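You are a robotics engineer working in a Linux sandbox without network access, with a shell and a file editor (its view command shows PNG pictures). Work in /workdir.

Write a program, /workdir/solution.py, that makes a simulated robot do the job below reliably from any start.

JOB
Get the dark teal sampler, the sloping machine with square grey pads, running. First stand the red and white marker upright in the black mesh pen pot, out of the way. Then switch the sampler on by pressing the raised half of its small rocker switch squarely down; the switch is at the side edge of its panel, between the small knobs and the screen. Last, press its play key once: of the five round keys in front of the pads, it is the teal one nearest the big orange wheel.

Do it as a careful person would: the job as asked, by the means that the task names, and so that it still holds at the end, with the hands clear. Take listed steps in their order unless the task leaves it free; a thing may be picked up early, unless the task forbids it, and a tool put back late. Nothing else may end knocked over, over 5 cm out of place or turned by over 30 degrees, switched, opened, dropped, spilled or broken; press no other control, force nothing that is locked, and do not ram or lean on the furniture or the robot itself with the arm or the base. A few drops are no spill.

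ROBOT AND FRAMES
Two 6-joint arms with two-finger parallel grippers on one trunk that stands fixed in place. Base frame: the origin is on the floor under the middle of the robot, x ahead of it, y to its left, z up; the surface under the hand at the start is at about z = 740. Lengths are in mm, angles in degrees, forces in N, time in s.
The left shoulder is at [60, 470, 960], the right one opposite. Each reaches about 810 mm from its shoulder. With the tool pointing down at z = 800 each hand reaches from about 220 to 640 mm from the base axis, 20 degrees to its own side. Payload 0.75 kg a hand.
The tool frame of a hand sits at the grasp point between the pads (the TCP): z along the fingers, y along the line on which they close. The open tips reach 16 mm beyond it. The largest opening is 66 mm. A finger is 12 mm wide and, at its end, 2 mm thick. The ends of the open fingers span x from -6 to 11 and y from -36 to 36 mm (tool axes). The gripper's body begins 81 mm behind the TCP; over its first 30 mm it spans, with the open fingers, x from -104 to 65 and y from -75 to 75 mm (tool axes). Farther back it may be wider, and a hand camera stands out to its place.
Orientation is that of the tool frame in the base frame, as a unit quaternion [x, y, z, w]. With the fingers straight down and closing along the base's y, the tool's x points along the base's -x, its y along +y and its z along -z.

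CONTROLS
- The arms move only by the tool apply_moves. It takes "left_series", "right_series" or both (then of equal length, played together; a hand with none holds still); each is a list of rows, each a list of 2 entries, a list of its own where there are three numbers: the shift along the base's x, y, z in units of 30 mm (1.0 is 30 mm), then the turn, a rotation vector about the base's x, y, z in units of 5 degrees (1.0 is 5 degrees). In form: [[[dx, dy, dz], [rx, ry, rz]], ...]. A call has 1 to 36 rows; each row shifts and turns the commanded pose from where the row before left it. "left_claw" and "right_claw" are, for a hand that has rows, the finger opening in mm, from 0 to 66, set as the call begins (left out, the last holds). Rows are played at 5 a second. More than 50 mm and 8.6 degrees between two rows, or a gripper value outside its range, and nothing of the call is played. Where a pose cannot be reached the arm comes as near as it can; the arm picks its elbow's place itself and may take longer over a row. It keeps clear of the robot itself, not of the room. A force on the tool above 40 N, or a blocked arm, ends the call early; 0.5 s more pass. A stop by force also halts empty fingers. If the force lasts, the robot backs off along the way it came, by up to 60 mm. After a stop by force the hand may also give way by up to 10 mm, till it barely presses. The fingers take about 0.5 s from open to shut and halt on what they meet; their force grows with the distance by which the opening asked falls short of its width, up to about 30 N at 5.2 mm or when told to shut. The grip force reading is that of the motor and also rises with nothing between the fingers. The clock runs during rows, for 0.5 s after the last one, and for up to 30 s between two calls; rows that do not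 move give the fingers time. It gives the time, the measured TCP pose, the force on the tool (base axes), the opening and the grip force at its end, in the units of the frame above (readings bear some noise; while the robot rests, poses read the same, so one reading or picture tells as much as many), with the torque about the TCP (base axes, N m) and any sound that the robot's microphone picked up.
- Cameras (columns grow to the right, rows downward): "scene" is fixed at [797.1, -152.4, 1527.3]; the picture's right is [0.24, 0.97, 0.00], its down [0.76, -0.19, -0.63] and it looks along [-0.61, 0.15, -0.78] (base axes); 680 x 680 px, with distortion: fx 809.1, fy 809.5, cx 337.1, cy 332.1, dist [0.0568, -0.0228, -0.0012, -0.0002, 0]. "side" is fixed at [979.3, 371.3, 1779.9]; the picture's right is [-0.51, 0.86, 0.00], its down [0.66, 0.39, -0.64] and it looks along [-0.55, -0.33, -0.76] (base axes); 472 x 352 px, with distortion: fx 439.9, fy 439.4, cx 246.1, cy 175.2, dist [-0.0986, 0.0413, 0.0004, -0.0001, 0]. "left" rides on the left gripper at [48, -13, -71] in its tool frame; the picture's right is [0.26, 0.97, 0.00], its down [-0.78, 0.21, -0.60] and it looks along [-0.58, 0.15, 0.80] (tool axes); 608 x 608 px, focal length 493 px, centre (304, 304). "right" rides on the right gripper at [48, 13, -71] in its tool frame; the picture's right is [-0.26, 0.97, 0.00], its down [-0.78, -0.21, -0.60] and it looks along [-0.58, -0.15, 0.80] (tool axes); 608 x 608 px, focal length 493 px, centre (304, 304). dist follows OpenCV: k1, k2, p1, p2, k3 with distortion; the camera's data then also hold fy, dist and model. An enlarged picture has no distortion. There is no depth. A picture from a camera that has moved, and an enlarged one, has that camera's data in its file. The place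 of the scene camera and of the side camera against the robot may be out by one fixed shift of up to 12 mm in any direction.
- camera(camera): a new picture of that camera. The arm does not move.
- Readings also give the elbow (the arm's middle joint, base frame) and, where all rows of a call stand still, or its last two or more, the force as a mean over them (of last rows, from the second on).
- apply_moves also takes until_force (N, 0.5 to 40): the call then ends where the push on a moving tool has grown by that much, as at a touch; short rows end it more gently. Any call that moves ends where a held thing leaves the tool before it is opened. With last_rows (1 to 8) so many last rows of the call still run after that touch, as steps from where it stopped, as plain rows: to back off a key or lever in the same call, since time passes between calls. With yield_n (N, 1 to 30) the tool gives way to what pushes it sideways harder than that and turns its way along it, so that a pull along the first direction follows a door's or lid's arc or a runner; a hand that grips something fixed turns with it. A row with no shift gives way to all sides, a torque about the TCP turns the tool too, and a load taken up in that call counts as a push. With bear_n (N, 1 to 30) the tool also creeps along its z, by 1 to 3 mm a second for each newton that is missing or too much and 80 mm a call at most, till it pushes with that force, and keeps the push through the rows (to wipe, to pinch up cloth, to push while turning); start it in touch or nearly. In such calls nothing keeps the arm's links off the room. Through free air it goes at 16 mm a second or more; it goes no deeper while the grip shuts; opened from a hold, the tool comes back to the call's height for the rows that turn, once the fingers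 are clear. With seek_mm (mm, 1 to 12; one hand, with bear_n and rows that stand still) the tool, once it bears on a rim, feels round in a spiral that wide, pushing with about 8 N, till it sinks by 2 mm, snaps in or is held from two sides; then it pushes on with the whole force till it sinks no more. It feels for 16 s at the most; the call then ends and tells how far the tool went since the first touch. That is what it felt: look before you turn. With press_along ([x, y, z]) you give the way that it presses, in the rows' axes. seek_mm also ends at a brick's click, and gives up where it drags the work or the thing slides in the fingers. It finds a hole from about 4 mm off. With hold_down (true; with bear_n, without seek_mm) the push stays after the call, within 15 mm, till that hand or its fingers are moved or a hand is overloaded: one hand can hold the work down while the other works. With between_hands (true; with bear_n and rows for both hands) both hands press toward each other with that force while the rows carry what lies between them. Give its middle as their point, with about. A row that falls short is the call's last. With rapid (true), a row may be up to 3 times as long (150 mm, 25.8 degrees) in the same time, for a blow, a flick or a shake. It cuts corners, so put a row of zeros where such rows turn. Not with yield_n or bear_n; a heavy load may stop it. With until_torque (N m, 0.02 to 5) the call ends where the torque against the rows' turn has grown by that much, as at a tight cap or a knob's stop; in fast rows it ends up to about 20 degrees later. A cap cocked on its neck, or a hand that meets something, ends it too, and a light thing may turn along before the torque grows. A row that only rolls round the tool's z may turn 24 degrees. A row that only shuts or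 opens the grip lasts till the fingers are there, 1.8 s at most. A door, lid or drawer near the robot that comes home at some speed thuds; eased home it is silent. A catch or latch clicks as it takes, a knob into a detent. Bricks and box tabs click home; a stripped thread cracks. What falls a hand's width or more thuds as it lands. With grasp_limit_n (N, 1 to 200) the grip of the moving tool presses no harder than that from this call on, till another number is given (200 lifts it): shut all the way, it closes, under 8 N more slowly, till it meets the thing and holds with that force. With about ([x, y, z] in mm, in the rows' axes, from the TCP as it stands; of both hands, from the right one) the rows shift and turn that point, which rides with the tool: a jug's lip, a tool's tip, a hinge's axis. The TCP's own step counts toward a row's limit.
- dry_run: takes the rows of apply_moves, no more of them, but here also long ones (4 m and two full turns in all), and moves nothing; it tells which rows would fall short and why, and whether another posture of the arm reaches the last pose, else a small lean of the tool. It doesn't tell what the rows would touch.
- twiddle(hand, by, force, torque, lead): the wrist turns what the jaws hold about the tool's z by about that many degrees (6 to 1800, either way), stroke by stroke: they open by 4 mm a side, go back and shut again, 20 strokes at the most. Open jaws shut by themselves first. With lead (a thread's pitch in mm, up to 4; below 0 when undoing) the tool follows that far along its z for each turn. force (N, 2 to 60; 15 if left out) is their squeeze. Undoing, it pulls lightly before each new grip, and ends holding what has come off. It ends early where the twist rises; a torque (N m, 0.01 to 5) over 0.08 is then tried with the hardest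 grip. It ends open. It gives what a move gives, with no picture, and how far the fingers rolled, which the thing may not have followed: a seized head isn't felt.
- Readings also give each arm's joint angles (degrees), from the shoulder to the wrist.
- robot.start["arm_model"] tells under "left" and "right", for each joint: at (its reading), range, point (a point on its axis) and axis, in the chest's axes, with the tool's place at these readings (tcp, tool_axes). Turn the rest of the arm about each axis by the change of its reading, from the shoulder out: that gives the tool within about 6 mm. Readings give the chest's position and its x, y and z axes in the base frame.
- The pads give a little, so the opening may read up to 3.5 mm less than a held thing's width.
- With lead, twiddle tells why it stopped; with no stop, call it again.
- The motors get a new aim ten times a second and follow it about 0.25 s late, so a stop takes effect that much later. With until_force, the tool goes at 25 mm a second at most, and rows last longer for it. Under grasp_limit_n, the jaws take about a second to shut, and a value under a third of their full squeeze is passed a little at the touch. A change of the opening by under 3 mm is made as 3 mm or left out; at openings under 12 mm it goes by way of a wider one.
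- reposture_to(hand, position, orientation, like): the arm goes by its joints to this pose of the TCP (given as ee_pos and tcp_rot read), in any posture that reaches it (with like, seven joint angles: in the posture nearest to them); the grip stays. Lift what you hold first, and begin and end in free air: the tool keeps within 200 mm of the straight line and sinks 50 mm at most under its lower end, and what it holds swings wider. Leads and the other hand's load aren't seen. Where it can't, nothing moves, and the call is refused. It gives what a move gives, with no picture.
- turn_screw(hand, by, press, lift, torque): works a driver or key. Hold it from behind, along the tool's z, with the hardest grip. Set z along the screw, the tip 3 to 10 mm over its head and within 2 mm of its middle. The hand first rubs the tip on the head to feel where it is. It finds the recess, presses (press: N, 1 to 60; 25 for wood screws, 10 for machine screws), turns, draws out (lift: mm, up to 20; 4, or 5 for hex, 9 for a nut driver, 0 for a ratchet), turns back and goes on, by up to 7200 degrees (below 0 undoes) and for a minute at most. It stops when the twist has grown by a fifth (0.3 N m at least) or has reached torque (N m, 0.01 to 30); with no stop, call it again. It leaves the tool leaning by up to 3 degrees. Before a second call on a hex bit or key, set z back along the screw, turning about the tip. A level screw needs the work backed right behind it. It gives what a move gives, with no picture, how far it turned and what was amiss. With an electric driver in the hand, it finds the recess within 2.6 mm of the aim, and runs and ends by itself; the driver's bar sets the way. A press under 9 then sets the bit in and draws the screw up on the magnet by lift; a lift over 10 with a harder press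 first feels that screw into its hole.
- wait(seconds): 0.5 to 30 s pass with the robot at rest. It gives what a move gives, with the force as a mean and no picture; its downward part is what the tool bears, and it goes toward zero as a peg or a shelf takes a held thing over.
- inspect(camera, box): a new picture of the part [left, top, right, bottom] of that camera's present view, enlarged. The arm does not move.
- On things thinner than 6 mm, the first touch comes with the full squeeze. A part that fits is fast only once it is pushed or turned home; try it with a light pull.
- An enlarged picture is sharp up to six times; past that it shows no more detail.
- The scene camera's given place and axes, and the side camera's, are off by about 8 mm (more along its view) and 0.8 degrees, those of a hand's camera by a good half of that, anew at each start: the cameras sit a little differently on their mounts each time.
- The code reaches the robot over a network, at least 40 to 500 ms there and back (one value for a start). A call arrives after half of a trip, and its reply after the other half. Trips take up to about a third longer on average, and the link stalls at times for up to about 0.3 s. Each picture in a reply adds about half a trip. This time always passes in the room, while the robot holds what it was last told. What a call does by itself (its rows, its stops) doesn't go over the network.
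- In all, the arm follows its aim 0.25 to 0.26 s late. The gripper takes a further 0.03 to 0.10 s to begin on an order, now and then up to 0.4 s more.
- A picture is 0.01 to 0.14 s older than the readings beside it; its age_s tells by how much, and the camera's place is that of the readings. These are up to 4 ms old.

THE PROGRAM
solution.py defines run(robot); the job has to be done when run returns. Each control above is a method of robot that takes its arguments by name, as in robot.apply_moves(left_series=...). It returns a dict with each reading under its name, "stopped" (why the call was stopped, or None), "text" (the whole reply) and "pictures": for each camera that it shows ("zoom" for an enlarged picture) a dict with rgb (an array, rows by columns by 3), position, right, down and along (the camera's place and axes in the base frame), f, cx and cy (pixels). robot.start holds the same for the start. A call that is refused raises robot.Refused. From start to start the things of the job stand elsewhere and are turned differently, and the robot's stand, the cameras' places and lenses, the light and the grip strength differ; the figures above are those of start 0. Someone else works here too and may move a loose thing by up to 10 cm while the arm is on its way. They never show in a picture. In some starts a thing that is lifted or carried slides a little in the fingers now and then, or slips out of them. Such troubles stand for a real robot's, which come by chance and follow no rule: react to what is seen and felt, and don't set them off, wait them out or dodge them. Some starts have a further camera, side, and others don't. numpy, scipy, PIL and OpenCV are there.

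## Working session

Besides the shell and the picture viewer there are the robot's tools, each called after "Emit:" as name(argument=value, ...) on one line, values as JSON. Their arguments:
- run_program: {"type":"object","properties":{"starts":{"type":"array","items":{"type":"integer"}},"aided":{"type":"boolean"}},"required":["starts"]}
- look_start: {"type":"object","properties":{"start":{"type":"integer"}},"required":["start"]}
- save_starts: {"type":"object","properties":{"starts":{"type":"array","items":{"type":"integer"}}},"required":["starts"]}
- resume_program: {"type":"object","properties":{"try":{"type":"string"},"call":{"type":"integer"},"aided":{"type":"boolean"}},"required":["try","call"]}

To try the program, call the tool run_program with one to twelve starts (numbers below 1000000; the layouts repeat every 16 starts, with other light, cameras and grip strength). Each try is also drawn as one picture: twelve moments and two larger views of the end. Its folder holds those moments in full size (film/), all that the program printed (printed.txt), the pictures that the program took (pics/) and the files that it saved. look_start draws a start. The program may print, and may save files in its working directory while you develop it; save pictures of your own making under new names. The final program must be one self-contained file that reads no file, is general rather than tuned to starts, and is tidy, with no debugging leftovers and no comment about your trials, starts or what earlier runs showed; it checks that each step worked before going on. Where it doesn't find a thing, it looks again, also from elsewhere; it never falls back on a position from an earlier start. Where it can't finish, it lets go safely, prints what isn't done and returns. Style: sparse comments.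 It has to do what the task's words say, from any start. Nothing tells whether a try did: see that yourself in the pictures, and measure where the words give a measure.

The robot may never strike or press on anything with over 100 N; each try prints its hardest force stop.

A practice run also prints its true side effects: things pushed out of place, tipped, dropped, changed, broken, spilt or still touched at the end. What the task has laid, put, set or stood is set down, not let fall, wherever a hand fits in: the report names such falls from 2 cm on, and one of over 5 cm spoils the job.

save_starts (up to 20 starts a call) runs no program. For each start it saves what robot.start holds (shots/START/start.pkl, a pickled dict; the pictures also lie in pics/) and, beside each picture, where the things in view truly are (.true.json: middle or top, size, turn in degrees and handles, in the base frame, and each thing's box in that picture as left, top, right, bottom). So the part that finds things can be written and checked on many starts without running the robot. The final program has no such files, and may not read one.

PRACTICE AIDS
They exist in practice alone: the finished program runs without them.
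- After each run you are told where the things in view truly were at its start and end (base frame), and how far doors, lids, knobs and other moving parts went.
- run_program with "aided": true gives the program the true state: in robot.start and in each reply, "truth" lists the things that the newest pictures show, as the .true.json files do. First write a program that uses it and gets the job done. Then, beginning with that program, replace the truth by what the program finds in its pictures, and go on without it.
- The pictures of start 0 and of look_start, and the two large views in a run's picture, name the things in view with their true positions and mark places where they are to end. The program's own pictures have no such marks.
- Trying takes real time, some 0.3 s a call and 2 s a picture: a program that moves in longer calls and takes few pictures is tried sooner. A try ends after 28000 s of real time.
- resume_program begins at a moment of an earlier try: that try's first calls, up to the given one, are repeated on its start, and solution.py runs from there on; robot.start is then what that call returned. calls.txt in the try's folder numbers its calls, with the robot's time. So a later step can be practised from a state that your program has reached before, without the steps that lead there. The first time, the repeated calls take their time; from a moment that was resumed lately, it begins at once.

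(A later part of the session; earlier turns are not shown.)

View /workdir/view/a.png

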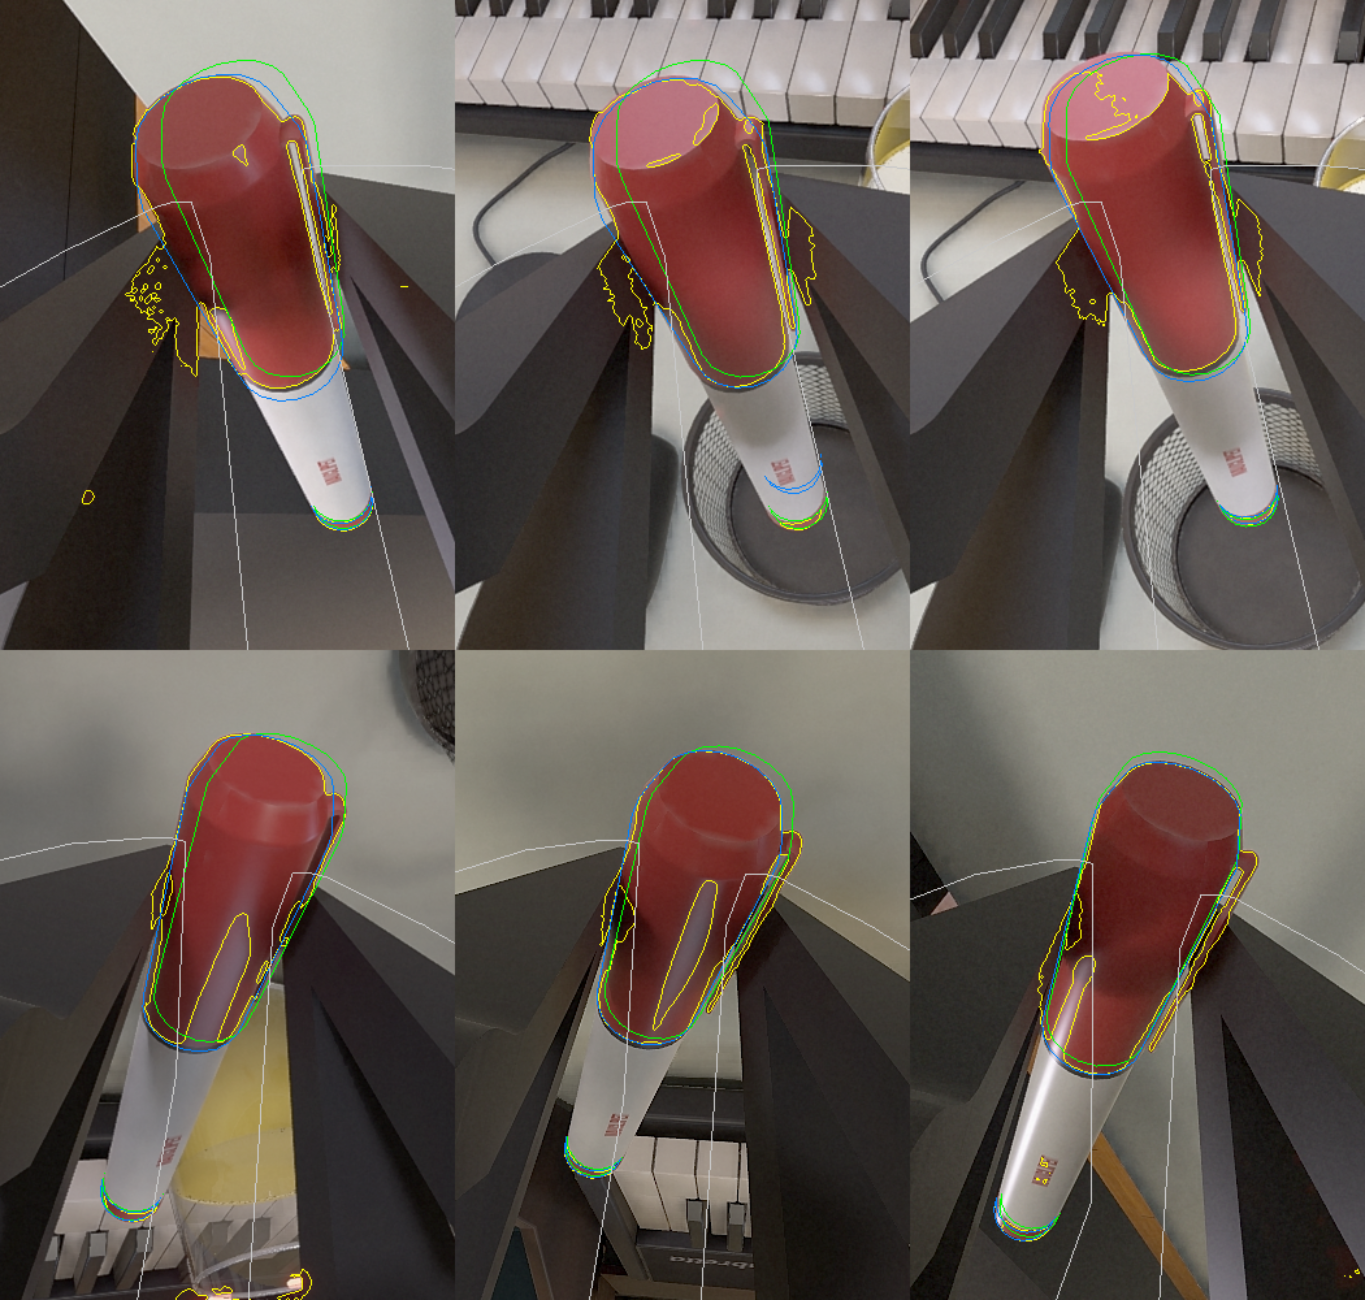

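```bash
cd /workdir && wc -l src/*.py && cat build.sh && cat src/10_base.py && cat src/30_things.py
```

```text
  165 src/10_base.py
  128 src/20_panel.py
  137 src/30_things.py
  358 src/40_arm.py
  112 src/45_plans.py
  350 src/50_job.py
 1250 total
#!/bin/bash
# usage: build.sh [extra dev files]
cd /workdir; cat src/*.py "$@" > solution.py; python3 -m py_compile solution.py && rm -rf __pycache__; wc -l solution.py
"""Stand the marker in the pen pot, switch the sampler on and press its play key.

Lengths are in mm and angles in radians. Each arm calibrates its joints and its camera on
the sampler's panel and on its own fingertips, and then works from what that camera sees.
"""
from contextlib import suppress
from itertools import chain, product

import cv2
import numpy as np
from scipy.optimize import least_squares, minimize
from scipy.spatial import cKDTree
from scipy.spatial.transform import Rotation

DEG = np.pi / 180
UP = np.array([0.0, 0.0, 1.0])
TABLE_GUESS = 740.0

MARKER_LENGTH, MARKER_RADIUS = 135.0, 9.0
# Red tail, white barrel and red cap, each as places along the marker with their radii
MARKER_PARTS = [((-67.5, 8.2), (-59.5, 8.2)), ((-59.5, 8.2), (21.5, 8.2)), ((21.5, 8.5), (62, 8.9), (67.5, 7))]
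POT_RADIUS, POT_HEIGHT, POT_FLOOR = 40.0, 98.0, 4.0
GLASS_RADIUS, GLASS_HEIGHT = 45.0, 120.0

# Panel frame: origin on the panel under the switch, x to the screen, z out of the panel.
PANEL_SLOPE, PANEL_HEIGHT = 5.75 * DEG, 78.0
ROCKER = np.array([6.0, 0.0, 8.0])
PLAY_KEY = np.array([-140.0, -170.0, 5.4])
SCREEN = np.array([(x, y, 0.95 * (x - 33)) for x in range(48, 74, 4) for y in range(-240, -59, 10)])
SCREEN_SIGHT = np.array([0.0, -150.0, 15.0])
# Ways to press, as cost, forward tilt and sideways lean. A key bounces least under a fingertip's corner.
ROCKER_STYLES = [(0.6 * np.hypot(*way), *way) for way in product(range(0, 46, 4), range(-24, 25, 6))]
KEY_STYLES = [(0, 25, 21), (8, 15, 25), (11, -15, 25), (18, 35, 15)]
# Keys, pads, knobs and wheel: x, y, half width, corner radius, foot z, top z
CONTROLS = np.array(
    [(x, y, r, r, 0.4, 3.3) for x, r in ((-141, 5.8), (-115, 5.6)) for y in (-59, -81, -103, -125)]
    + [(5, y, 5.6, 5.6, 0.5, 3.4) for y in (-72, -98, -124)]
    + [(-140, -170 - 40 * i, 8.75, 8.75, 0.3, 5.35) for i in range(5)]
    + [(x, -170 - 40 * i, 16.45, 8.7, 0.3, 6.0) for x in (0, -45, -90) for i in range(5)]
    + [(x, y, 6.65, 6.65, 20.8, 20.8) for x, y in ((-60, 0), (-60, -37), (-10, -37))]
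    + [(-123, -17, 15.55, 15.55, 16.9, 16.9)], float)
CONTROL_CENTRES = np.c_[CONTROLS[:, :2], CONTROLS[:, 4:6].mean(1)]
PADS = CONTROL_CENTRES[CONTROLS[:, 2] > CONTROLS[:, 3]]
LANDMARKS = CONTROLS[:, 1] > -150  # the pads repeat, so only these tell one row from the next
PANEL_MIDDLE = np.array([-80.0, -110.0, 0.0])
# Solids as lowest corner, highest corner and rise along x: the body, its knobs and sliders,
# the screen, the hull of the side cheek, and all that stands behind.
SAMPLER_SOLIDS = [((-198, -380, -99), (110, 35, 6), 0), ((-150, -135, 0), (-48, 12, 22), 0),
                  ((-50, -135, 0), (2, -25, 22), 0), ((30, -380, -99), (110, 35, -22), 0.95),
                  ((-195, 19, -99), (110, 35, 39), 0.18), ((105, -999, -99), (999, 120, 330), 0)]

# The robot: the edge of its stand (base frame) and its hand (tool frame; finger y from the pad).
STAND_FRONT, STAND_TOP = 180.0, 833.0
HAND_BOXES = [[(-20, -75, -100), (20, 75, -76)], [(-38, -22, -135), (20, 22, -100)],
              [(-112, -25, -140), (-62, 25, -92)], [(40, -28, -92), (68, 28, -65)],
              [(-32, -32, -235), (32, 32, -135)]]
HAND = np.array([p for low, high in HAND_BOXES
                 for p in product(*(np.linspace(a, b, 2 + (b - a) // 30) for a, b in zip(low, high)))])
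FINGER_SECTIONS = np.array([[(x, y, z) for x in (back, front) for y in (0, thick)] for z, back, front, thick in
                            ((15.4, -1.5, 8.1, 2.2), (-4, -9, 13.7, 10.8), (-50, -27, 27, 22))])
CARRIAGE = np.array([(x, y, z) for x, z in ((-45, -72), (20, -65)) for y in (0, 22)])
FINGER_TIP = FINGER_SECTIONS[0]
FINGER_SHANK = np.linspace(FINGER_SECTIONS[1], FINGER_SECTIONS[2], 8).reshape(-1, 3)
FINGER_HULL = np.r_[FINGER_TIP, FINGER_SHANK, CARRIAGE]
FINGER_EDGES = np.array([[(8.15, 2.65, 15.35), (12.15, 10.77, -4)], [(8.15, 0, 15.35), (-1.45, -0.1, 15.3)],
                         [(-1.45, -0.1, 15.3), (-12.35, 2.96, -14)]])
WIDE, AJAR = 66.0, 42.0
NO_POINTS = np.zeros((0, 3))
STILL = [[0, 0, 0], [0, 0, 0]]


class Unfinished(Exception):
    """A step that cannot be completed."""


class Lost(Exception):
    """The marker is not where it was: moved on the desk, or slipped from the fingers."""


def unit(v):
    v = np.asarray(v, float)
    return v / np.linalg.norm(v, axis=-1, keepdims=True)


def rot(vector):
    return cv2.Rodrigues(np.asarray(vector, float))[0]


def rotvec(matrix):
    return Rotation.from_matrix(matrix).as_rotvec()


def heading(angle):
    return np.stack([np.cos(angle), np.sin(angle), np.zeros_like(angle, dtype=float)], -1)


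def frame(z, x):
    """Axes with the given z, and x as near to the given one as it can be."""
    z = unit(z)
    x = unit(x - z * (x @ z))
    return np.c_[x, np.cross(z, x), z]


def panel_axes(yaw):
    return rot(yaw * UP) @ rot([0, -PANEL_SLOPE, 0])


def sample(image, uv):
    """Bilinear values of an image at pixel places of any shape; NaN outside it."""
    flat = np.nan_to_num(uv.reshape(-1, 2), nan=-9).clip(-9, 9999).astype(np.float32)
    rows = np.resize(flat, (len(flat) // 1024 + 1, 1024, 2))
    values = cv2.remap(image, rows, None, cv2.INTER_LINEAR, borderValue=(np.nan,) * 4)
    return values.reshape(-1, *image.shape[2:])[:len(flat)].reshape(uv.shape[:-1] + image.shape[2:])


class View:
    """A picture with its camera's place and lens."""

    def __init__(self, picture):
        self.rgb = np.asarray(picture["rgb"])[..., :3].astype(np.float32)
        self.position = np.array(picture["position"], float)
        self.axes = Rotation.from_matrix(np.c_[picture["right"], picture["down"], picture["along"]]).as_matrix()
        self.f = picture["f"]
        self.lens = np.array([[self.f, 0, picture["cx"]], [0, picture.get("fy", self.f), picture["cy"]], [0, 0, 1]])
        self.dist = np.array(picture.get("dist", np.zeros(5)), float)
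        self.colour = cv2.GaussianBlur(self.rgb, (0, 0), 1.0)
        self.tone = np.log(self.colour @ np.float32([0.25, 0.5, 0.25]) + 8)
        self.hidden = np.zeros(self.tone.shape, np.uint8)

    def pixels(self, local):
        with np.errstate(all="ignore"):
            n = local[..., :2] / local[..., 2:]
            r2 = (n ** 2).sum(-1, keepdims=True)
            n = np.where((local[..., 2:] > 1) & (r2 < 1.5), n * (1 + self.dist[0] * r2 + self.dist[1] * r2 ** 2), np.nan)
        return n * np.diag(self.lens)[:2] + self.lens[:2, 2]

    def project(self, points):
        return self.pixels((points - self.position) @ self.axes)

    def at(self, image, points):
        return sample(image, self.project(points))

    def fill(self, image, points, value):
        """Paint the outline of a convex solid into an image."""
        uv = self.project(points)
        uv = uv[np.isfinite(uv[:, 0])].clip(-3000, 3000)
        if len(uv):
            cv2.fillConvexPoly(image, cv2.convexHull((16 * uv).astype(np.int32)), value, shift=4)

    def hide(self, solids):
        for points in solids:
            self.fill(self.hidden, points, 1)
        self.hidden = cv2.dilate(self.hidden, np.ones((15, 15), np.uint8))

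    def rays(self, uv):
        n = cv2.undistortPoints(np.array(uv, float).reshape(-1, 1, 2), self.lens, self.dist)[:, 0]
        return unit(np.c_[n, np.ones(len(n))] @ self.axes.T)

    def red(self):
        r, g, b = self.colour.transpose(2, 0, 1) + 4
        return ((r > 1.6 * g) & (r > 1.6 * b) & (g - b < 0.31 * (r - b)) & (r > 24)).astype(np.float32)

    def yellow(self):
        r, g, b = self.colour.transpose(2, 0, 1) + 4
        return ((g > 1.7 * b) & (r < 1.4 * g) & (r > 0.9 * g) & (g > 50)).astype(np.float32)


# ---------------------------------------------------------------- loose things

def table_grid(step, z):
    x, y = np.meshgrid(np.arange(130, 760, step), np.arange(-650, 650, step), indexing="ij")
    return np.stack([x, y, np.full(x.shape, z)], -1).astype(float)


def patches(view, mask, z, step, least):
    """The mask's connected patches as points on a level plane, of at least that area."""
    grid = table_grid(step, z)
    flat = (view.at(mask, grid) > 0.5).astype(np.uint8)
    flat = cv2.morphologyEx(flat, cv2.MORPH_CLOSE, np.ones((4, 4), np.uint8), anchor=(1, 1))
    count, labels, stats, _ = cv2.connectedComponentsWithStats(flat)
    return [grid[labels == i] for i in range(1, count) if stats[i, 4] * step ** 2 >= least]


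def find_marker(view, table):
    """Tail end and cap end of the marker where it lies whole in view, else None."""
    reds = [p for p in patches(view, view.red(), table + MARKER_RADIUS, 1.5, 50) if len(p) < 1100]
    best, best_misfit = None, np.inf
    for cap, tail in product(reds, reds):
        apart = cap.mean(0) - tail.mean(0)
        if len(cap) < max(1.3 * len(tail), 180) or not 85 < np.linalg.norm(apart) < 128:
            continue
        axis = unit(apart)
        across = np.cross(UP, axis)
        top, collar = np.percentile(cap @ axis, (99, 1))
        bottom = np.percentile(tail @ axis, 2)
        centre = cap.mean(0) + axis * ((top + bottom) / 2 - cap.mean(0) @ axis)
        barrel = view.at(view.colour, centre + np.arange(-45, 10, 4)[:, None] * axis)
        lid = view.at(view.colour, cap)
        white = np.nan_to_num(barrel[:, 1] / np.nanmedian(lid[:, 1])) > 1.7
        misfit = max(abs(top - bottom - MARKER_LENGTH) / 20, abs(top - collar - 48) / 16,
                     abs(np.std(cap @ across) - 5.5) / 4)
        if white.mean() > 0.7 and misfit < min(1, best_misfit):
            best, best_misfit = centre + np.outer([-0.5, 0.5], MARKER_LENGTH * axis), misfit
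    return best


def marker_parts(ends):
    """Points on the outlines of the tail, the barrel and the cap of a marker with these ends."""
    axis = unit(ends[1] - ends[0])
    ring = heading(np.arange(20) * np.pi / 10) @ frame(axis, np.eye(3)[np.abs(axis).argmin()]).T
    return [np.concatenate([ends.mean(0) + s * axis + r * ring for s, r in part]) for part in MARKER_PARTS]


def draw_marker(view, ends):
    """Where the red parts of a marker with these ends would show."""
    image = np.zeros(view.tone.shape, np.uint8)
    far_to_near = 1 if (view.position - ends.mean(0)) @ (ends[1] - ends[0]) > 0 else -1
    for points, red in zip(marker_parts(ends)[::far_to_near], (1, 0, 1)):
        view.fill(image, points, red)
    return image


def fit_marker(view, ends, backed):
    """The ends fitted to the picture, hardly moving in the backed direction, and the match from 0 to 1."""
    axis = unit(ends[1] - ends[0])
    ways = np.array([axis, unit(np.cross(backed, axis)), backed])
    moves = np.array([np.outer(share, ways[i]) for share, i in
                      (((1, 1), 0), ((1, 0), 1), ((0, 1), 1), ((1, 0), 2), ((0, 1), 2))])
    near = cv2.dilate(draw_marker(view, ends), np.ones((121, 121), np.uint8))
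    red = view.red().astype(np.uint8) & near
    shown = (1 - view.hidden) | red
    total = cv2.countNonZero(red) + 200

    def moved(x):
        new = ends + np.tensordot(x, moves, 1)
        return new.mean(0) + np.outer([-0.5, 0.5], MARKER_LENGTH * unit(new[1] - new[0]))

    def match(x):
        drawn = draw_marker(view, moved(x))
        return 2 * cv2.countNonZero(drawn & red) / (cv2.countNonZero(drawn & shown) + total)

    x = np.zeros(5)
    for size in (4, 2):
        simplex = x + size * np.r_[np.zeros((1, 5)), np.diag([1, 1, 1, 0.4, 0.4])]
        x = minimize(lambda x: ((x / [90, 180, 180, 25, 25]) ** 2).sum() - match(x), x, method="Nelder-Mead",
                     options=dict(initial_simplex=simplex, xatol=0.2, fatol=0.001)).x
    return moved(x), match(x)


def cap_hints(view, table):
    """Places of red patches about as large as the marker's cap."""
    return [p.mean(0) for p in patches(view, view.red(), table + MARKER_RADIUS, 1.5, 300) if len(p) < 800]


def find_glasses(view, table):
    """Places of all yellow patches that could be a glass of juice."""
    return [patch.mean(0) for patch in patches(view, view.yellow(), table + 45, 3, 2500) if len(patch) < 1600]


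def pot_score(view, places):
    """How much a dark rim over a dark base, with see-through mesh between, shows at each place."""
    ring = heading(np.arange(28) * np.pi / 14)
    rim = places[:, None] + (POT_HEIGHT - 1.5) * UP
    inner, wire, outer = (view.at(view.tone, rim + r * ring) for r in (33, 38.5, 44))
    base, around = (view.at(view.tone, places[:, None] + 3 * UP + r * ring) for r in (27, 44))
    edge = np.nan_to_num(np.clip(outer - wire, -0.3, 0.4)).mean(1) / 0.4
    mesh = np.nan_to_num(np.clip(np.minimum(inner, outer) - wire, 0, 0.25)).mean(1) / 0.25
    dark = np.nan_to_num(np.clip(around - base, -0.3, 0.5)).mean(1) / 0.5
    return np.cbrt(edge.clip(0) * mesh * dark.clip(0))


def find_pot(view, table, near=None):
    """Foot of the pot's axis and the score of that place."""
    places = table_grid(4, table).reshape(-1, 3)
    if near is not None:
        places = places[np.linalg.norm((places - near)[:, :2], axis=1) < 130]
    places = places[view.at(view.tone, places) < np.percentile(view.tone, 85) - 0.3]
    if not len(places):
        return None, 0.0
    rough = places[np.argsort(-pot_score(view, places))[:40]]
    fine = np.array([(x, y, 0) for x, y in product(range(-3, 4), repeat=2)])
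    places = (rough[:, None] + fine).reshape(-1, 3)
    score = pot_score(view, places)
    return places[score.argmax()], float(score.max())


def stands_in_pot(views, pot):
    """Whether all views agree on a red end at the marker's height over the pot."""
    spots = pot + np.array([(x, y, 0) for x, y in product(range(-60, 61, 2), repeat=2) if np.hypot(x, y) < 60])
    reds = [view.red() for view in views]
    areas = [4 * np.all([view.at(red, spots + height * UP) > 0.5 for view, red in zip(views, reds)], 0).sum()
             for height in POT_FLOOR + MARKER_LENGTH - np.arange(3, 20, 4)]
    return max(areas) > 90


def screen_glow(view, desk):
    """How much brighter the sampler's screen is than its grey pads; 0 where either is out of sight."""
    shown = np.where(view.hidden, np.float32(np.nan), view.tone)
    screen, pads = (view.at(shown, desk.on_panel(points)) for points in (SCREEN, PADS))
    if min(np.isfinite(screen).mean(), np.isfinite(pads).mean()) < 0.3:
        return 0.0
    return np.nanmedian(screen) - np.nanmedian(pads)
```

```bash
cd /workdir && cat src/40_arm.py src/45_plans.py
```

```text
# ---------------------------------------------------------------- desk and arms

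class Desk:
    """What is known of the sampler and of the tall things near it."""

    def __init__(self):
        self.table = TABLE_GUESS
        self.origin = self.axes = self.yaw = self.pot = None
        self.glasses = []

    def set_sampler(self, origin, yaw):
        self.origin, self.yaw, self.axes = origin, yaw, panel_axes(yaw)
        self.table = origin[2] - PANEL_HEIGHT

    def on_panel(self, points):
        return self.origin + points @ self.axes.T

    def room(self, points):
        """The least gap between these points and anything solid."""
        height = points[:, 2] - self.table
        gaps = [height, np.maximum(points[:, 0] - STAND_FRONT, points[:, 2] - STAND_TOP)]
        cylinders = [(glass, GLASS_RADIUS + 15, GLASS_HEIGHT) for glass in self.glasses]
        if self.pot is not None:
            cylinders.append((self.pot, POT_RADIUS, POT_HEIGHT))
        for foot, radius, top in cylinders:
            gaps.append(np.maximum(np.linalg.norm((points - foot)[:, :2], axis=1) - radius, height - top))
        if self.origin is not None:
            local = (points - self.origin) @ self.axes
            for low, high, rise in SAMPLER_SOLIDS:
                sheared = local - rise * local[:, :1] * UP
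                gaps.append(np.maximum(low - local, sheared - high).max(1))
        return np.min(gaps)


def both_fingers(points, opening):
    points = points + [0, opening / 2, 0]
    return np.r_[points, points * [1, -1, 1]]


def between(start, end, step):
    """Evenly spaced points after start and up to end, no coordinate changing by more than step."""
    return np.linspace(start, end, 1 + max(1, int(np.ceil(np.max(np.abs(end - start) / step)))))[1:]


class Arm:
    """One arm and its camera. Postures are true joint angles: the readings plus their offsets."""

    LEVERS = np.array([600, 600, 450, 200, 250, 150])
    ERROR_SPREAD = np.r_[[2.5 * DEG] * 6, [0.7 * DEG] * 3, [5.0] * 3]
    # A stretched arm reads its friction as a great force unless shoulder and elbow pull back in turn.
    FOLD = np.array([(0, -19, -1, 0, 0, 0), (0, -17, 22, 0, 0, 0)]) * DEG

    def __init__(self, robot, side, desk):
        self.robot, self.side, self.desk = robot, side, desk
        start = robot.start
        model, view = start["arm_model"][side], View(start["pictures"][side])
        chest, trunk = np.array(start["chest position"]), np.transpose(start["chest axes"])
        self.jointed = [low < high for low, high in model["range"]]
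        self.zero, self.limits = (np.array(model[key])[self.jointed] * DEG for key in ("at", "range"))
        self.spins = unit(np.array(model["axis"])[self.jointed] @ trunk.T)
        self.pivots = np.array(model["point"])[self.jointed] @ trunk.T + chest
        self.shoulder = self.pivots[1]
        position = chest + trunk @ model["tcp"]
        axes = Rotation.from_matrix(trunk @ np.transpose(model["tool_axes"])).as_matrix()
        self.tool = position, axes
        self.mount = (view.position - position) @ axes, axes.T @ view.axes
        self.errors = np.zeros(12)  # joint offsets, then the turn and shift of the camera
        self.sightings, self.finger_marks = [], None
        self.read, self.aim, self.anchored = self.zero, self.zero, False
        self.claw, self.opening, self.load = WIDE, start[side + "_opening"], NO_POINTS
        self.clicks = 0
        # Per joint, the aim leads the reading by a sag and by friction in the sense of its last move.
        self.lag = np.array([(0, 0.17), (-1.7, 1.3), (-0.3, 0.4), (0, 0.15), (0, 0.17), (0, 0.18)]) * DEG
        self.doubt = np.array([np.diag([0.5, 0.25]) ** 2 * band ** 2 for band in self.lag[:, 1]])
        self.sense = np.zeros(6)

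    @property
    def posture(self):
        return self.read + self.errors[:6]

    def chain(self, q):
        """Position and axes of the tool, and each joint's point and axis."""
        turn, shift, pivots, spins = np.eye(3), np.zeros(3), [], []
        for pivot, spin, angle in zip(self.pivots, self.spins, q - self.zero):
            pivots.append(turn @ pivot + shift)
            spins.append(turn @ spin)
            turn = turn @ rot(spin * angle)
            shift = pivots[-1] - turn @ pivot
        return turn @ self.tool[0] + shift, turn @ self.tool[1], np.array(pivots), np.array(spins)

    def pose(self, q=None):
        return self.chain(self.posture if q is None else q)[:2]

    def invert(self, position, axes, q):
        for _ in range(40):
            at, turned, pivots, spins = self.chain(q)
            miss = np.r_[position - at, 200 * rotvec(axes @ turned.T)]
            if miss @ miss < 1e-4:
                return q
            slope = np.c_[np.cross(spins, at - pivots), 200 * spins]
            step = np.linalg.solve(slope @ slope.T + 2 * np.eye(6), slope @ miss)
            q = q + step * min(1, 0.4 / np.abs(step).max())
        return None

    def solve(self, position, axes):
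        """The elbow-up posture for a pose, if it keeps off the joints' limits and straight positions."""
        wrist = position + axes @ self.tool[1].T @ (self.pivots[4] - self.tool[0])
        longest = np.linalg.norm(self.pivots[2] - self.shoulder) + np.linalg.norm(self.pivots[4] - self.pivots[2])
        q = self.invert(position, axes, self.zero) if np.linalg.norm(wrist - self.shoulder) < longest else None
        if q is None:
            return None
        if np.sin(q[4]) < 0:
            q = q * [1, 1, 1, 1, -1, 1] + [0, 0, 0, np.pi, 0, np.pi]
        q = (q + np.pi) % (2 * np.pi) - np.pi
        low, high = self.limits.T + [[5 * DEG], [-5 * DEG]] + self.errors[:6]
        return q if (q > low).all() and (q < high).all() and q[2] > 32 * DEG and q[4] > 14 * DEG else None

    def clearance(self, q, opening, extra=NO_POINTS):
        """The hand's least gap to the desk and to its own arm; the fingertips count only as extra points."""
        position, axes, pivots, _ = self.chain(q)
        local = np.r_[HAND, both_fingers(FINGER_SHANK, opening), extra]
        points = position + local @ axes.T
        column = np.linalg.norm((points - self.shoulder)[:, :2], axis=1).min() - 130
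        front, back = points[local[:, 2] > -134] - pivots[4], unit(pivots[2] - pivots[4])
        forearm = front - np.maximum(front @ back, 0)[:, None] * back
        return min(self.desk.room(points), column, 3 * (np.linalg.norm(forearm, axis=1).min() - 35))

    def gap(self, q):
        """The clearance with the fingertips and with what they hold."""
        return self.clearance(q, self.claw, np.r_[both_fingers(FINGER_TIP, self.claw), self.load])

    def route(self, goal):
        """A way through the joints to a posture, lifted at the shoulder as far as needed."""
        start = self.posture
        lead = [start] + [start + bend for bend in self.FOLD if start[2] < min(50 * DEG, goal[2] - 15 * DEG)]
        enough = min(30, self.gap(start) - 3, self.gap(goal) - 3)
        best = -np.inf, None
        for lift in np.outer([0, 4, 8, 14, 22, 32], [0, -DEG, 0, 0, 0, 0]):
            corners = lead + ([lead[-1] + lift, goal + lift, goal] if lift.any() else [goal])
            path = np.concatenate([between(a, b, np.minimum(26 / self.LEVERS, 5.5 * DEG))
                                   for a, b in zip(corners, corners[1:])])
            best = max(best, (min(map(self.gap, path)), path), key=lambda way: way[0])
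            if best[0] >= enough:
                break
        if best[0] < min(0, self.gap(start) - 3):
            raise Unfinished(f"the {self.side} arm has no free way")
        return best[1]

    def straight(self, position, axes, step):
        """The postures on the tool's straight way to a pose."""
        path, (start, turned) = [self.posture], self.pose()
        turn = rotvec(axes @ turned.T)
        count = 1 + int(max(np.linalg.norm(position - start) / step, np.linalg.norm(turn) / (4 * DEG)))
        for part in np.arange(1, count + 1) / count:
            path.append(self.invert(start + part * (position - start), rot(part * turn) @ turned, path[-1]))
            if path[-1] is None:
                raise Unfinished(f"the {self.side} arm cannot reach so far")
        return path[1:]

    def take(self, reply):
        """Keep the readings of a reply, and tell why the call was stopped, if it was."""
        rough = np.array(reply[self.side + "_joint angles"])[self.jointed] * DEG
        axes = Rotation.from_quat(reply[self.side + "_tcp_rot"]).as_matrix()
        fine = self.invert(np.array(reply[self.side + "_ee_pos"]), axes, rough)
        self.read = rough if fine is None else fine
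        self.opening = reply[self.side + "_opening"]
        self.clicks += sum(line.count("click") for line in reply["text"].splitlines() if line.startswith("heard"))
        return reply["stopped"]

    def play(self, rows):
        return self.take(self.robot.apply_moves(**{self.side + "_series": rows, self.side + "_claw": self.claw}))

    def grip(self, opening):
        self.claw = float(opening)
        self.play([STILL] * 4)

    def release(self):
        self.load = NO_POINTS
        self.grip(AJAR)

    def check_hold(self):
        if len(self.load) and self.opening < 11:
            self.load = NO_POINTS
            raise Lost

    def anchor(self):
        """Rows only shift the commanded pose, so set it to a known one that leaves the arm where it is."""
        self.aim, self.sense = self.read + self.lags(self.read, 0), np.zeros(6)
        (position, axes), like = self.pose(self.aim), np.zeros(len(self.jointed))
        like[self.jointed] = self.read / DEG
        with suppress(self.robot.Refused):
            self.anchored = not self.take(self.robot.reposture_to(
                hand=self.side, position=position.tolist(), like=like.tolist(),
                orientation=Rotation.from_matrix(axes).as_quat().tolist()))

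    def lag_weights(self, q, sense):
        """The shoulder's sag and friction grow with the reach."""
        load = np.ones(6)
        load[1] = np.linalg.norm((self.chain(q)[2][4] - self.shoulder)[:2]) / 600
        return np.c_[load, load * sense]

    def lags(self, q, sense):
        return (self.lag * self.lag_weights(q, sense)).sum(1)

    def learn_lag(self, moved):
        for j, weights in enumerate(self.lag_weights(self.read, self.sense)):
            size = self.lag[j, 1]
            self.doubt[j] += np.diag([0.3, 0.1]) ** 2 * size ** 2 * min(0.15 + moved / 150, 1.5)
            if abs(self.sense[j]) == 1:
                spread = self.doubt[j] @ weights
                gain = spread / (weights @ spread + (0.05 * size + 0.12 * DEG) ** 2)
                self.lag[j] += gain * (self.aim[j] - self.read[j] - weights @ self.lag[j])
                self.lag[j, 1] = max(self.lag[j, 1], 0.08 * DEG)
                self.doubt[j] -= np.outer(gain, spread)

    def follow(self, path, free=True):
        """Play a list of postures and tell why it was stopped, if it was. Free moves refine the lag."""
        aims, before, last = [self.aim], self.read, self.posture
        for q in path:
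            self.sense, last = np.clip(self.sense + (q - last) / (0.15 * DEG), -1, 1), q
            aim = q - self.errors[:6] + self.lags(q, self.sense)
            (p, a), (p_next, a_next) = self.pose(aims[-1]), self.pose(aim)
            parts = max(np.linalg.norm(p_next - p) / 42, np.linalg.norm(rotvec(a_next @ a.T)) / (7.5 * DEG))
            aims += list(np.linspace(aims[-1], aim, 2 + int(parts))[1:])
        self.aim, poses = aims[-1], [self.pose(aim) for aim in aims]
        rows = [[((p_next - p) / 30).tolist(), (rotvec(a_next @ a.T) / (5 * DEG)).tolist()]
                for (p, a), (p_next, a_next) in zip(poses, poses[1:])] + [STILL]
        for first in range(0, len(rows), 36):
            stopped = self.play(rows[first:first + 36])
            if stopped:
                self.anchored = False
                break
        self.check_hold()
        if free and self.anchored:
            self.learn_lag(np.abs(self.read - before) @ self.LEVERS)
        return stopped

    def move(self, way, free=True):
        """Follow the way that a function gives, anew after a stop, which friction alone can cause."""
        for _ in range(6):
            if not self.anchored:
                self.anchor()
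            stopped = self.follow(way(), free)
            if not stopped:
                return
        raise Unfinished(f"the {self.side} arm is held up ({stopped})")

    def travel(self, goal):
        if goal is None:
            raise Unfinished(f"the {self.side} arm cannot reach so far")
        self.move(lambda: self.route(goal))

    def line(self, position, axes, step=15, free=True):
        self.move(lambda: self.straight(position, axes, step), free)

    def settle(self, position, axes, slack, along=UP):
        """Repeat a straight move till the tool is within the slack across and along a direction."""
        for _ in range(7):
            self.line(position, axes)
            miss = self.pose()[0] - position
            if np.linalg.norm(np.cross(miss, along)) < slack[0] and abs(miss @ along) < slack[1]:
                return

    def poise(self, position, axes, normal):
        """Come to rest just over a place. Steps that all go down leave the friction as it will be in a push."""
        for slack in (1.8, 2.2, 2.6, 3, 3.5):
            self.travel(self.solve(position + 50 * normal, axes))
            for height in (33, 19, 8):
                self.line(position + height * normal, axes)
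            miss = self.pose()[0] - position
            if np.linalg.norm(np.cross(miss, normal)) < slack:
                return
        raise Unfinished(f"the {self.side} hand does not get into place")

    def park(self):
        place = self.shoulder * [1, 0.95, 1] + [270, 0, 125]
        if np.linalg.norm(self.pose()[0] - place) > 70:
            self.travel(self.solve(place, frame(-UP, self.shoulder - place)))

    def camera(self, read, errors):
        position, axes = self.pose(read + errors[:6])
        return position + axes @ (self.mount[0] + errors[9:]), axes @ rot(errors[6:9]) @ self.mount[1]

    def look(self):
        """A picture from the hand, with the camera's place put right."""
        view = View(self.robot.camera(camera=self.side)["pictures"][self.side])
        axes = view.axes @ self.mount[1].T
        read = self.invert(view.position - axes @ self.mount[0], axes, self.read)
        self.read = self.read if read is None else read
        view.position, view.axes = self.camera(self.read, self.errors)
        position, axes = self.pose()
        view.hide(np.split(position + both_fingers(FINGER_HULL, self.opening) @ axes.T, 2))
        return view

    def viewpoints(self, target, distance):
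        """Postures that show the target between the open fingers, each with its line of sight."""
        out = unit((target - self.shoulder) * [1, 1, 0])
        found = []
        for tilt, swing, roll in product((-25, 0, 20, 40, 58), (-22, 0, 22), range(-160, 161, 40)):
            axes = rot(np.cross(out, UP) * tilt * DEG) @ rot(out * swing * DEG) @ frame(-UP, -out) @ rot(roll * DEG * UP)
            sight = axes @ self.mount[1] @ unit([0, -0.17, 1])
            q = self.solve(target - distance * sight - axes @ self.mount[0], axes) if sight[2] < -0.5 else None
            if q is not None and q[2] > 40 * DEG and self.clearance(q, WIDE, both_fingers(FINGER_TIP, WIDE)) > 45:
                found.append((q, sight))
        return found

    def look_at(self, target, distance, seen_from=()):
        """Look steeply at a target, from a posture unlike those given; None if there is none."""
        def cost(viewpoint):
            q, sight = viewpoint
            novelty = min([np.linalg.norm((q - other) * [1, 1.5, 1, 1.5, 1.5, 0.5]) for other in seen_from] + [1.6])
            return np.arccos(-sight[2]) + 0.15 * np.abs(q - self.posture).max() - novelty

        viewpoints = self.viewpoints(target, distance) or self.viewpoints(target, distance + 90)
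        if not viewpoints:
            return None
        self.claw = WIDE
        self.travel(min(viewpoints, key=cost)[0])
        return self.look()

    def in_camera(self, points, errors):
        """Tool points in the camera's axes."""
        return (points - self.mount[0] - errors[9:]) @ rot(errors[6:9]) @ self.mount[1]

    def mark_fingers(self, view):
        """Keep the outlines of the open fingertips, if they show against a bright ground."""
        part = np.linspace(0.1, 0.9, 9)[:, None]
        way = np.repeat(FINGER_EDGES[:, 1] - FINGER_EDGES[:, 0], 9, 0)
        line = np.repeat(FINGER_EDGES[:, 0], 9, 0) + np.tile(part, (3, 1)) * way
        points, ahead, inside = (both_fingers(p, self.opening) for p in (line, line + 0.01 * way, 0 * line + [2, 4, -4]))
        uv, ahead, inside = (view.pixels(self.in_camera(p, self.errors)) for p in (points, ahead, inside))
        normal = unit(ahead - uv)[:, ::-1] * [1, -1]
        normal *= np.sign(((inside - uv) * normal).sum(1))[:, None]
        shifts = np.array(list(product(range(-90, 91, 2), repeat=2)))
        for finger in np.split(np.arange(len(uv)), 2):
            outer, inner = (sample(view.tone, uv[finger] + shifts[:, None] + d * normal[finger]) for d in (-4, 4))
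            uv[finger] += shifts[np.nan_to_num(outer - inner).clip(-0.2, 0.6).sum(1).argmax()]
        offset, height = edge_steps(view.tone, uv, normal, 7)
        good = height > 0.25
        if good.reshape(6, 9).sum(1).min() >= 5:
            self.finger_marks = points[good], view.rays(uv + offset[:, None] * normal)[good] @ view.axes, normal[good]
        return self.finger_marks is not None

    def misfits(self, errors, origin, yaw):
        """How badly these errors and this sampler pose explain all that the camera has seen."""
        parts = [errors / self.ERROR_SPREAD]
        if self.finger_marks:
            points, rays, normal = self.finger_marks
            local = self.in_camera(points, errors)
            parts.append(250 * ((local / local[:, 2:] - rays / rays[:, 2:])[:, :2] * normal).sum(1))
        for read, turn, shift, middle in self.sightings:
            position, axes = self.camera(read, errors)
            local = turn @ middle + shift
            parts.append((position + axes @ local - origin - panel_axes(yaw) @ middle) / (0.002 * np.linalg.norm(local)))
            parts.append(rotvec(axes @ turn @ panel_axes(yaw).T) / (0.2 * DEG))
        return np.concatenate(parts)


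# ---------------------------------------------------------------- plans

def hand_gap(arm, q):
    position, axes = arm.pose(q)
    return arm.desk.room(position + HAND @ axes.T)


def strain(q):
    """The cost of a nearly straight elbow or wrist."""
    return max(50 - q[2] / DEG, 0) + 0.35 * max(36 - q[4] / DEG, 0)


def grasps(ends):
    """Cost, position and axes of grasps, best near the cap's end with the fingers slanting along the marker."""
    tips = both_fingers(FINGER_TIP, 2 * MARKER_RADIUS) - [3, 0, 0]
    found = []
    for top, from_end, slant, lean in product((1, 0), (24, 60), (28, 21, 14, 7, 0), (0, 7, -7, 14, -14, 21, -21)):
        down = unit((ends[1 - top] - ends[top]) * [1, 1, 0])
        axes = rot(down * lean * DEG) @ frame(np.sin(slant * DEG) * down - np.cos(slant * DEG) * UP, -down)
        depth = (MARKER_RADIUS - 1 + (tips @ axes[2]).min()) / axes[2, 2]
        cost = 0.4 * (28 - slant) + 0.06 * lean ** 2 + 15 * (1 - top) + 4 * (from_end - 24)
        found.append((cost, ends[top] + from_end * down - axes @ [3, 0, depth], axes))
    return sorted(found, key=lambda grasp: grasp[0])


def reach_cost(arm, position, axes):
    """How awkward it is to go down to a grasp; infinite where it cannot be done."""
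    postures = [arm.solve(position - back * axes[:, 2], axes) for back in (0, 60)]
    if any(q is None or arm.clearance(q, AJAR) < 3 for q in postures):
        return np.inf
    gap = min(hand_gap(arm, q) for q in postures)
    return 2 * max(22 - gap, 0) + strain(postures[0]) if gap > 6 else np.inf


def stand_plan(arm, held, near=None):
    """Cost, position and axes that put the held marker's foot on the middle of the pot's floor.

    The marker leans away from the hand as far as is needed to keep the hand off the desk.
    """
    top, foot = sorted(held, key=np.linalg.norm)
    down = unit(foot - top)
    lean = np.clip(26 * DEG - np.arctan2(down[2], -down[0]), 0, 15 * DEG)
    best = np.inf, None, None
    for ahead in heading(np.arange(0, 360, 10) * DEG):
        across = np.cross(UP, ahead)
        axes = rot(across * lean) @ frame(-UP, across) @ frame(down, np.array([0.0, -1, 0])).T
        position = arm.desk.pot + POT_FLOOR * UP - axes @ foot
        postures = [arm.solve(position + shift, axes) for shift in (0, 125 * UP, 20 * UP - 60 * axes[:, 2])]
        if any(q is None or arm.clearance(q, AJAR, both_fingers(FINGER_TIP, AJAR)) < 2 for q in postures):
            continue
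        cost = max(30 - min(hand_gap(arm, q) for q in postures), 0)
        cost += sum(3 * abs(q[3]) + strain(q) for q in postures[:2])
        cost += 0 if near is None else 20 * np.abs(postures[1] - near).max()
        best = min(best, (cost, position, axes), key=lambda plan: plan[0])
    return best


def pick_plan(arm, ends):
    """Cost, position and axes of the best grasp; one that calls for a second grasp is the last resort."""
    best, standing = (np.inf, None, None), {}
    for cost, position, axes in grasps(ends):
        if cost >= best[0]:
            break
        cost += reach_cost(arm, position, axes)
        if cost < best[0]:
            held = (ends - position) @ axes
            hold = round(abs(held[1, 2] - held[0, 2]) / 5), round(np.abs(held[:, 0]).max() / 30)
            if hold not in standing:
                standing[hold] = min(stand_plan(arm, held)[0], 250)
            best = min(best, (cost + standing[hold], position, axes), key=lambda plan: plan[0])
    return best


def lay_plan(arm, held, near):
    """Cost, position and axes that lay the held marker on the most open spot near a place."""
    best = np.inf, None, None
    for x, y, ahead in product((0, -45, 45), (0, -60, 60), heading(np.arange(0, 360, 45) * DEG)):
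        axes = frame(ahead, -UP) @ frame(held[1] - held[0], UP).T
        position = [near[0] + x, near[1] + y, arm.desk.table + MARKER_RADIUS + 2] - axes @ held.mean(0)
        postures = [arm.solve(position + height * UP, axes) for height in (0, 70)]
        if all(q is not None and arm.clearance(q, AJAR, arm.load) > 6 for q in postures):
            cost = 0.05 * np.hypot(x, y) + 5 * np.abs(postures[1] - arm.posture).max() - hand_gap(arm, postures[0])
            best = min(best, (cost, position, axes), key=lambda plan: plan[0])
    return best


def touching_point(axes, normal, finger):
    """The point of one open finger's tip that meets a surface first."""
    middle = (FINGER_TIP.mean(0) + [0, WIDE / 2, 0]) * [1, finger, 1]
    return middle + np.clip(-normal @ axes / 0.25, -1, 1) * [4.8, 1.1, 0]


def press_plan(arm, point, styles):
    """Cost, tool axes and touching point for a press with one open finger, the other standing clear."""
    normal, target = arm.desk.axes[:, 2], arm.desk.on_panel(point)
    best = np.inf, None, None
    square = frame(-normal, (arm.shoulder - target) * [1, 1, 0])
    for (cost, tilt, lean), swing, finger in product(styles, range(-84, 85, 12), (1, -1)):
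        cost += 0.03 * abs(swing)
        if cost >= best[0]:
            continue
        axes = rot(swing * DEG * normal) @ square @ rot(np.array([finger * lean, -tilt, 0]) * DEG)
        tip = touching_point(axes, normal, finger)
        postures = [arm.solve(target + height * normal - axes @ tip, axes) for height in (-3, 50)]
        if all(q is not None for q in postures):
            gap = arm.clearance(postures[0], WIDE, (FINGER_TIP + [0, WIDE / 2, 0]) * [1, -finger, 1])
            if gap > 3:
                cost += 1.5 * max(10 - gap, 0) + strain(postures[0])
                best = min(best, (cost, axes, tip), key=lambda plan: plan[0])
    return best
```

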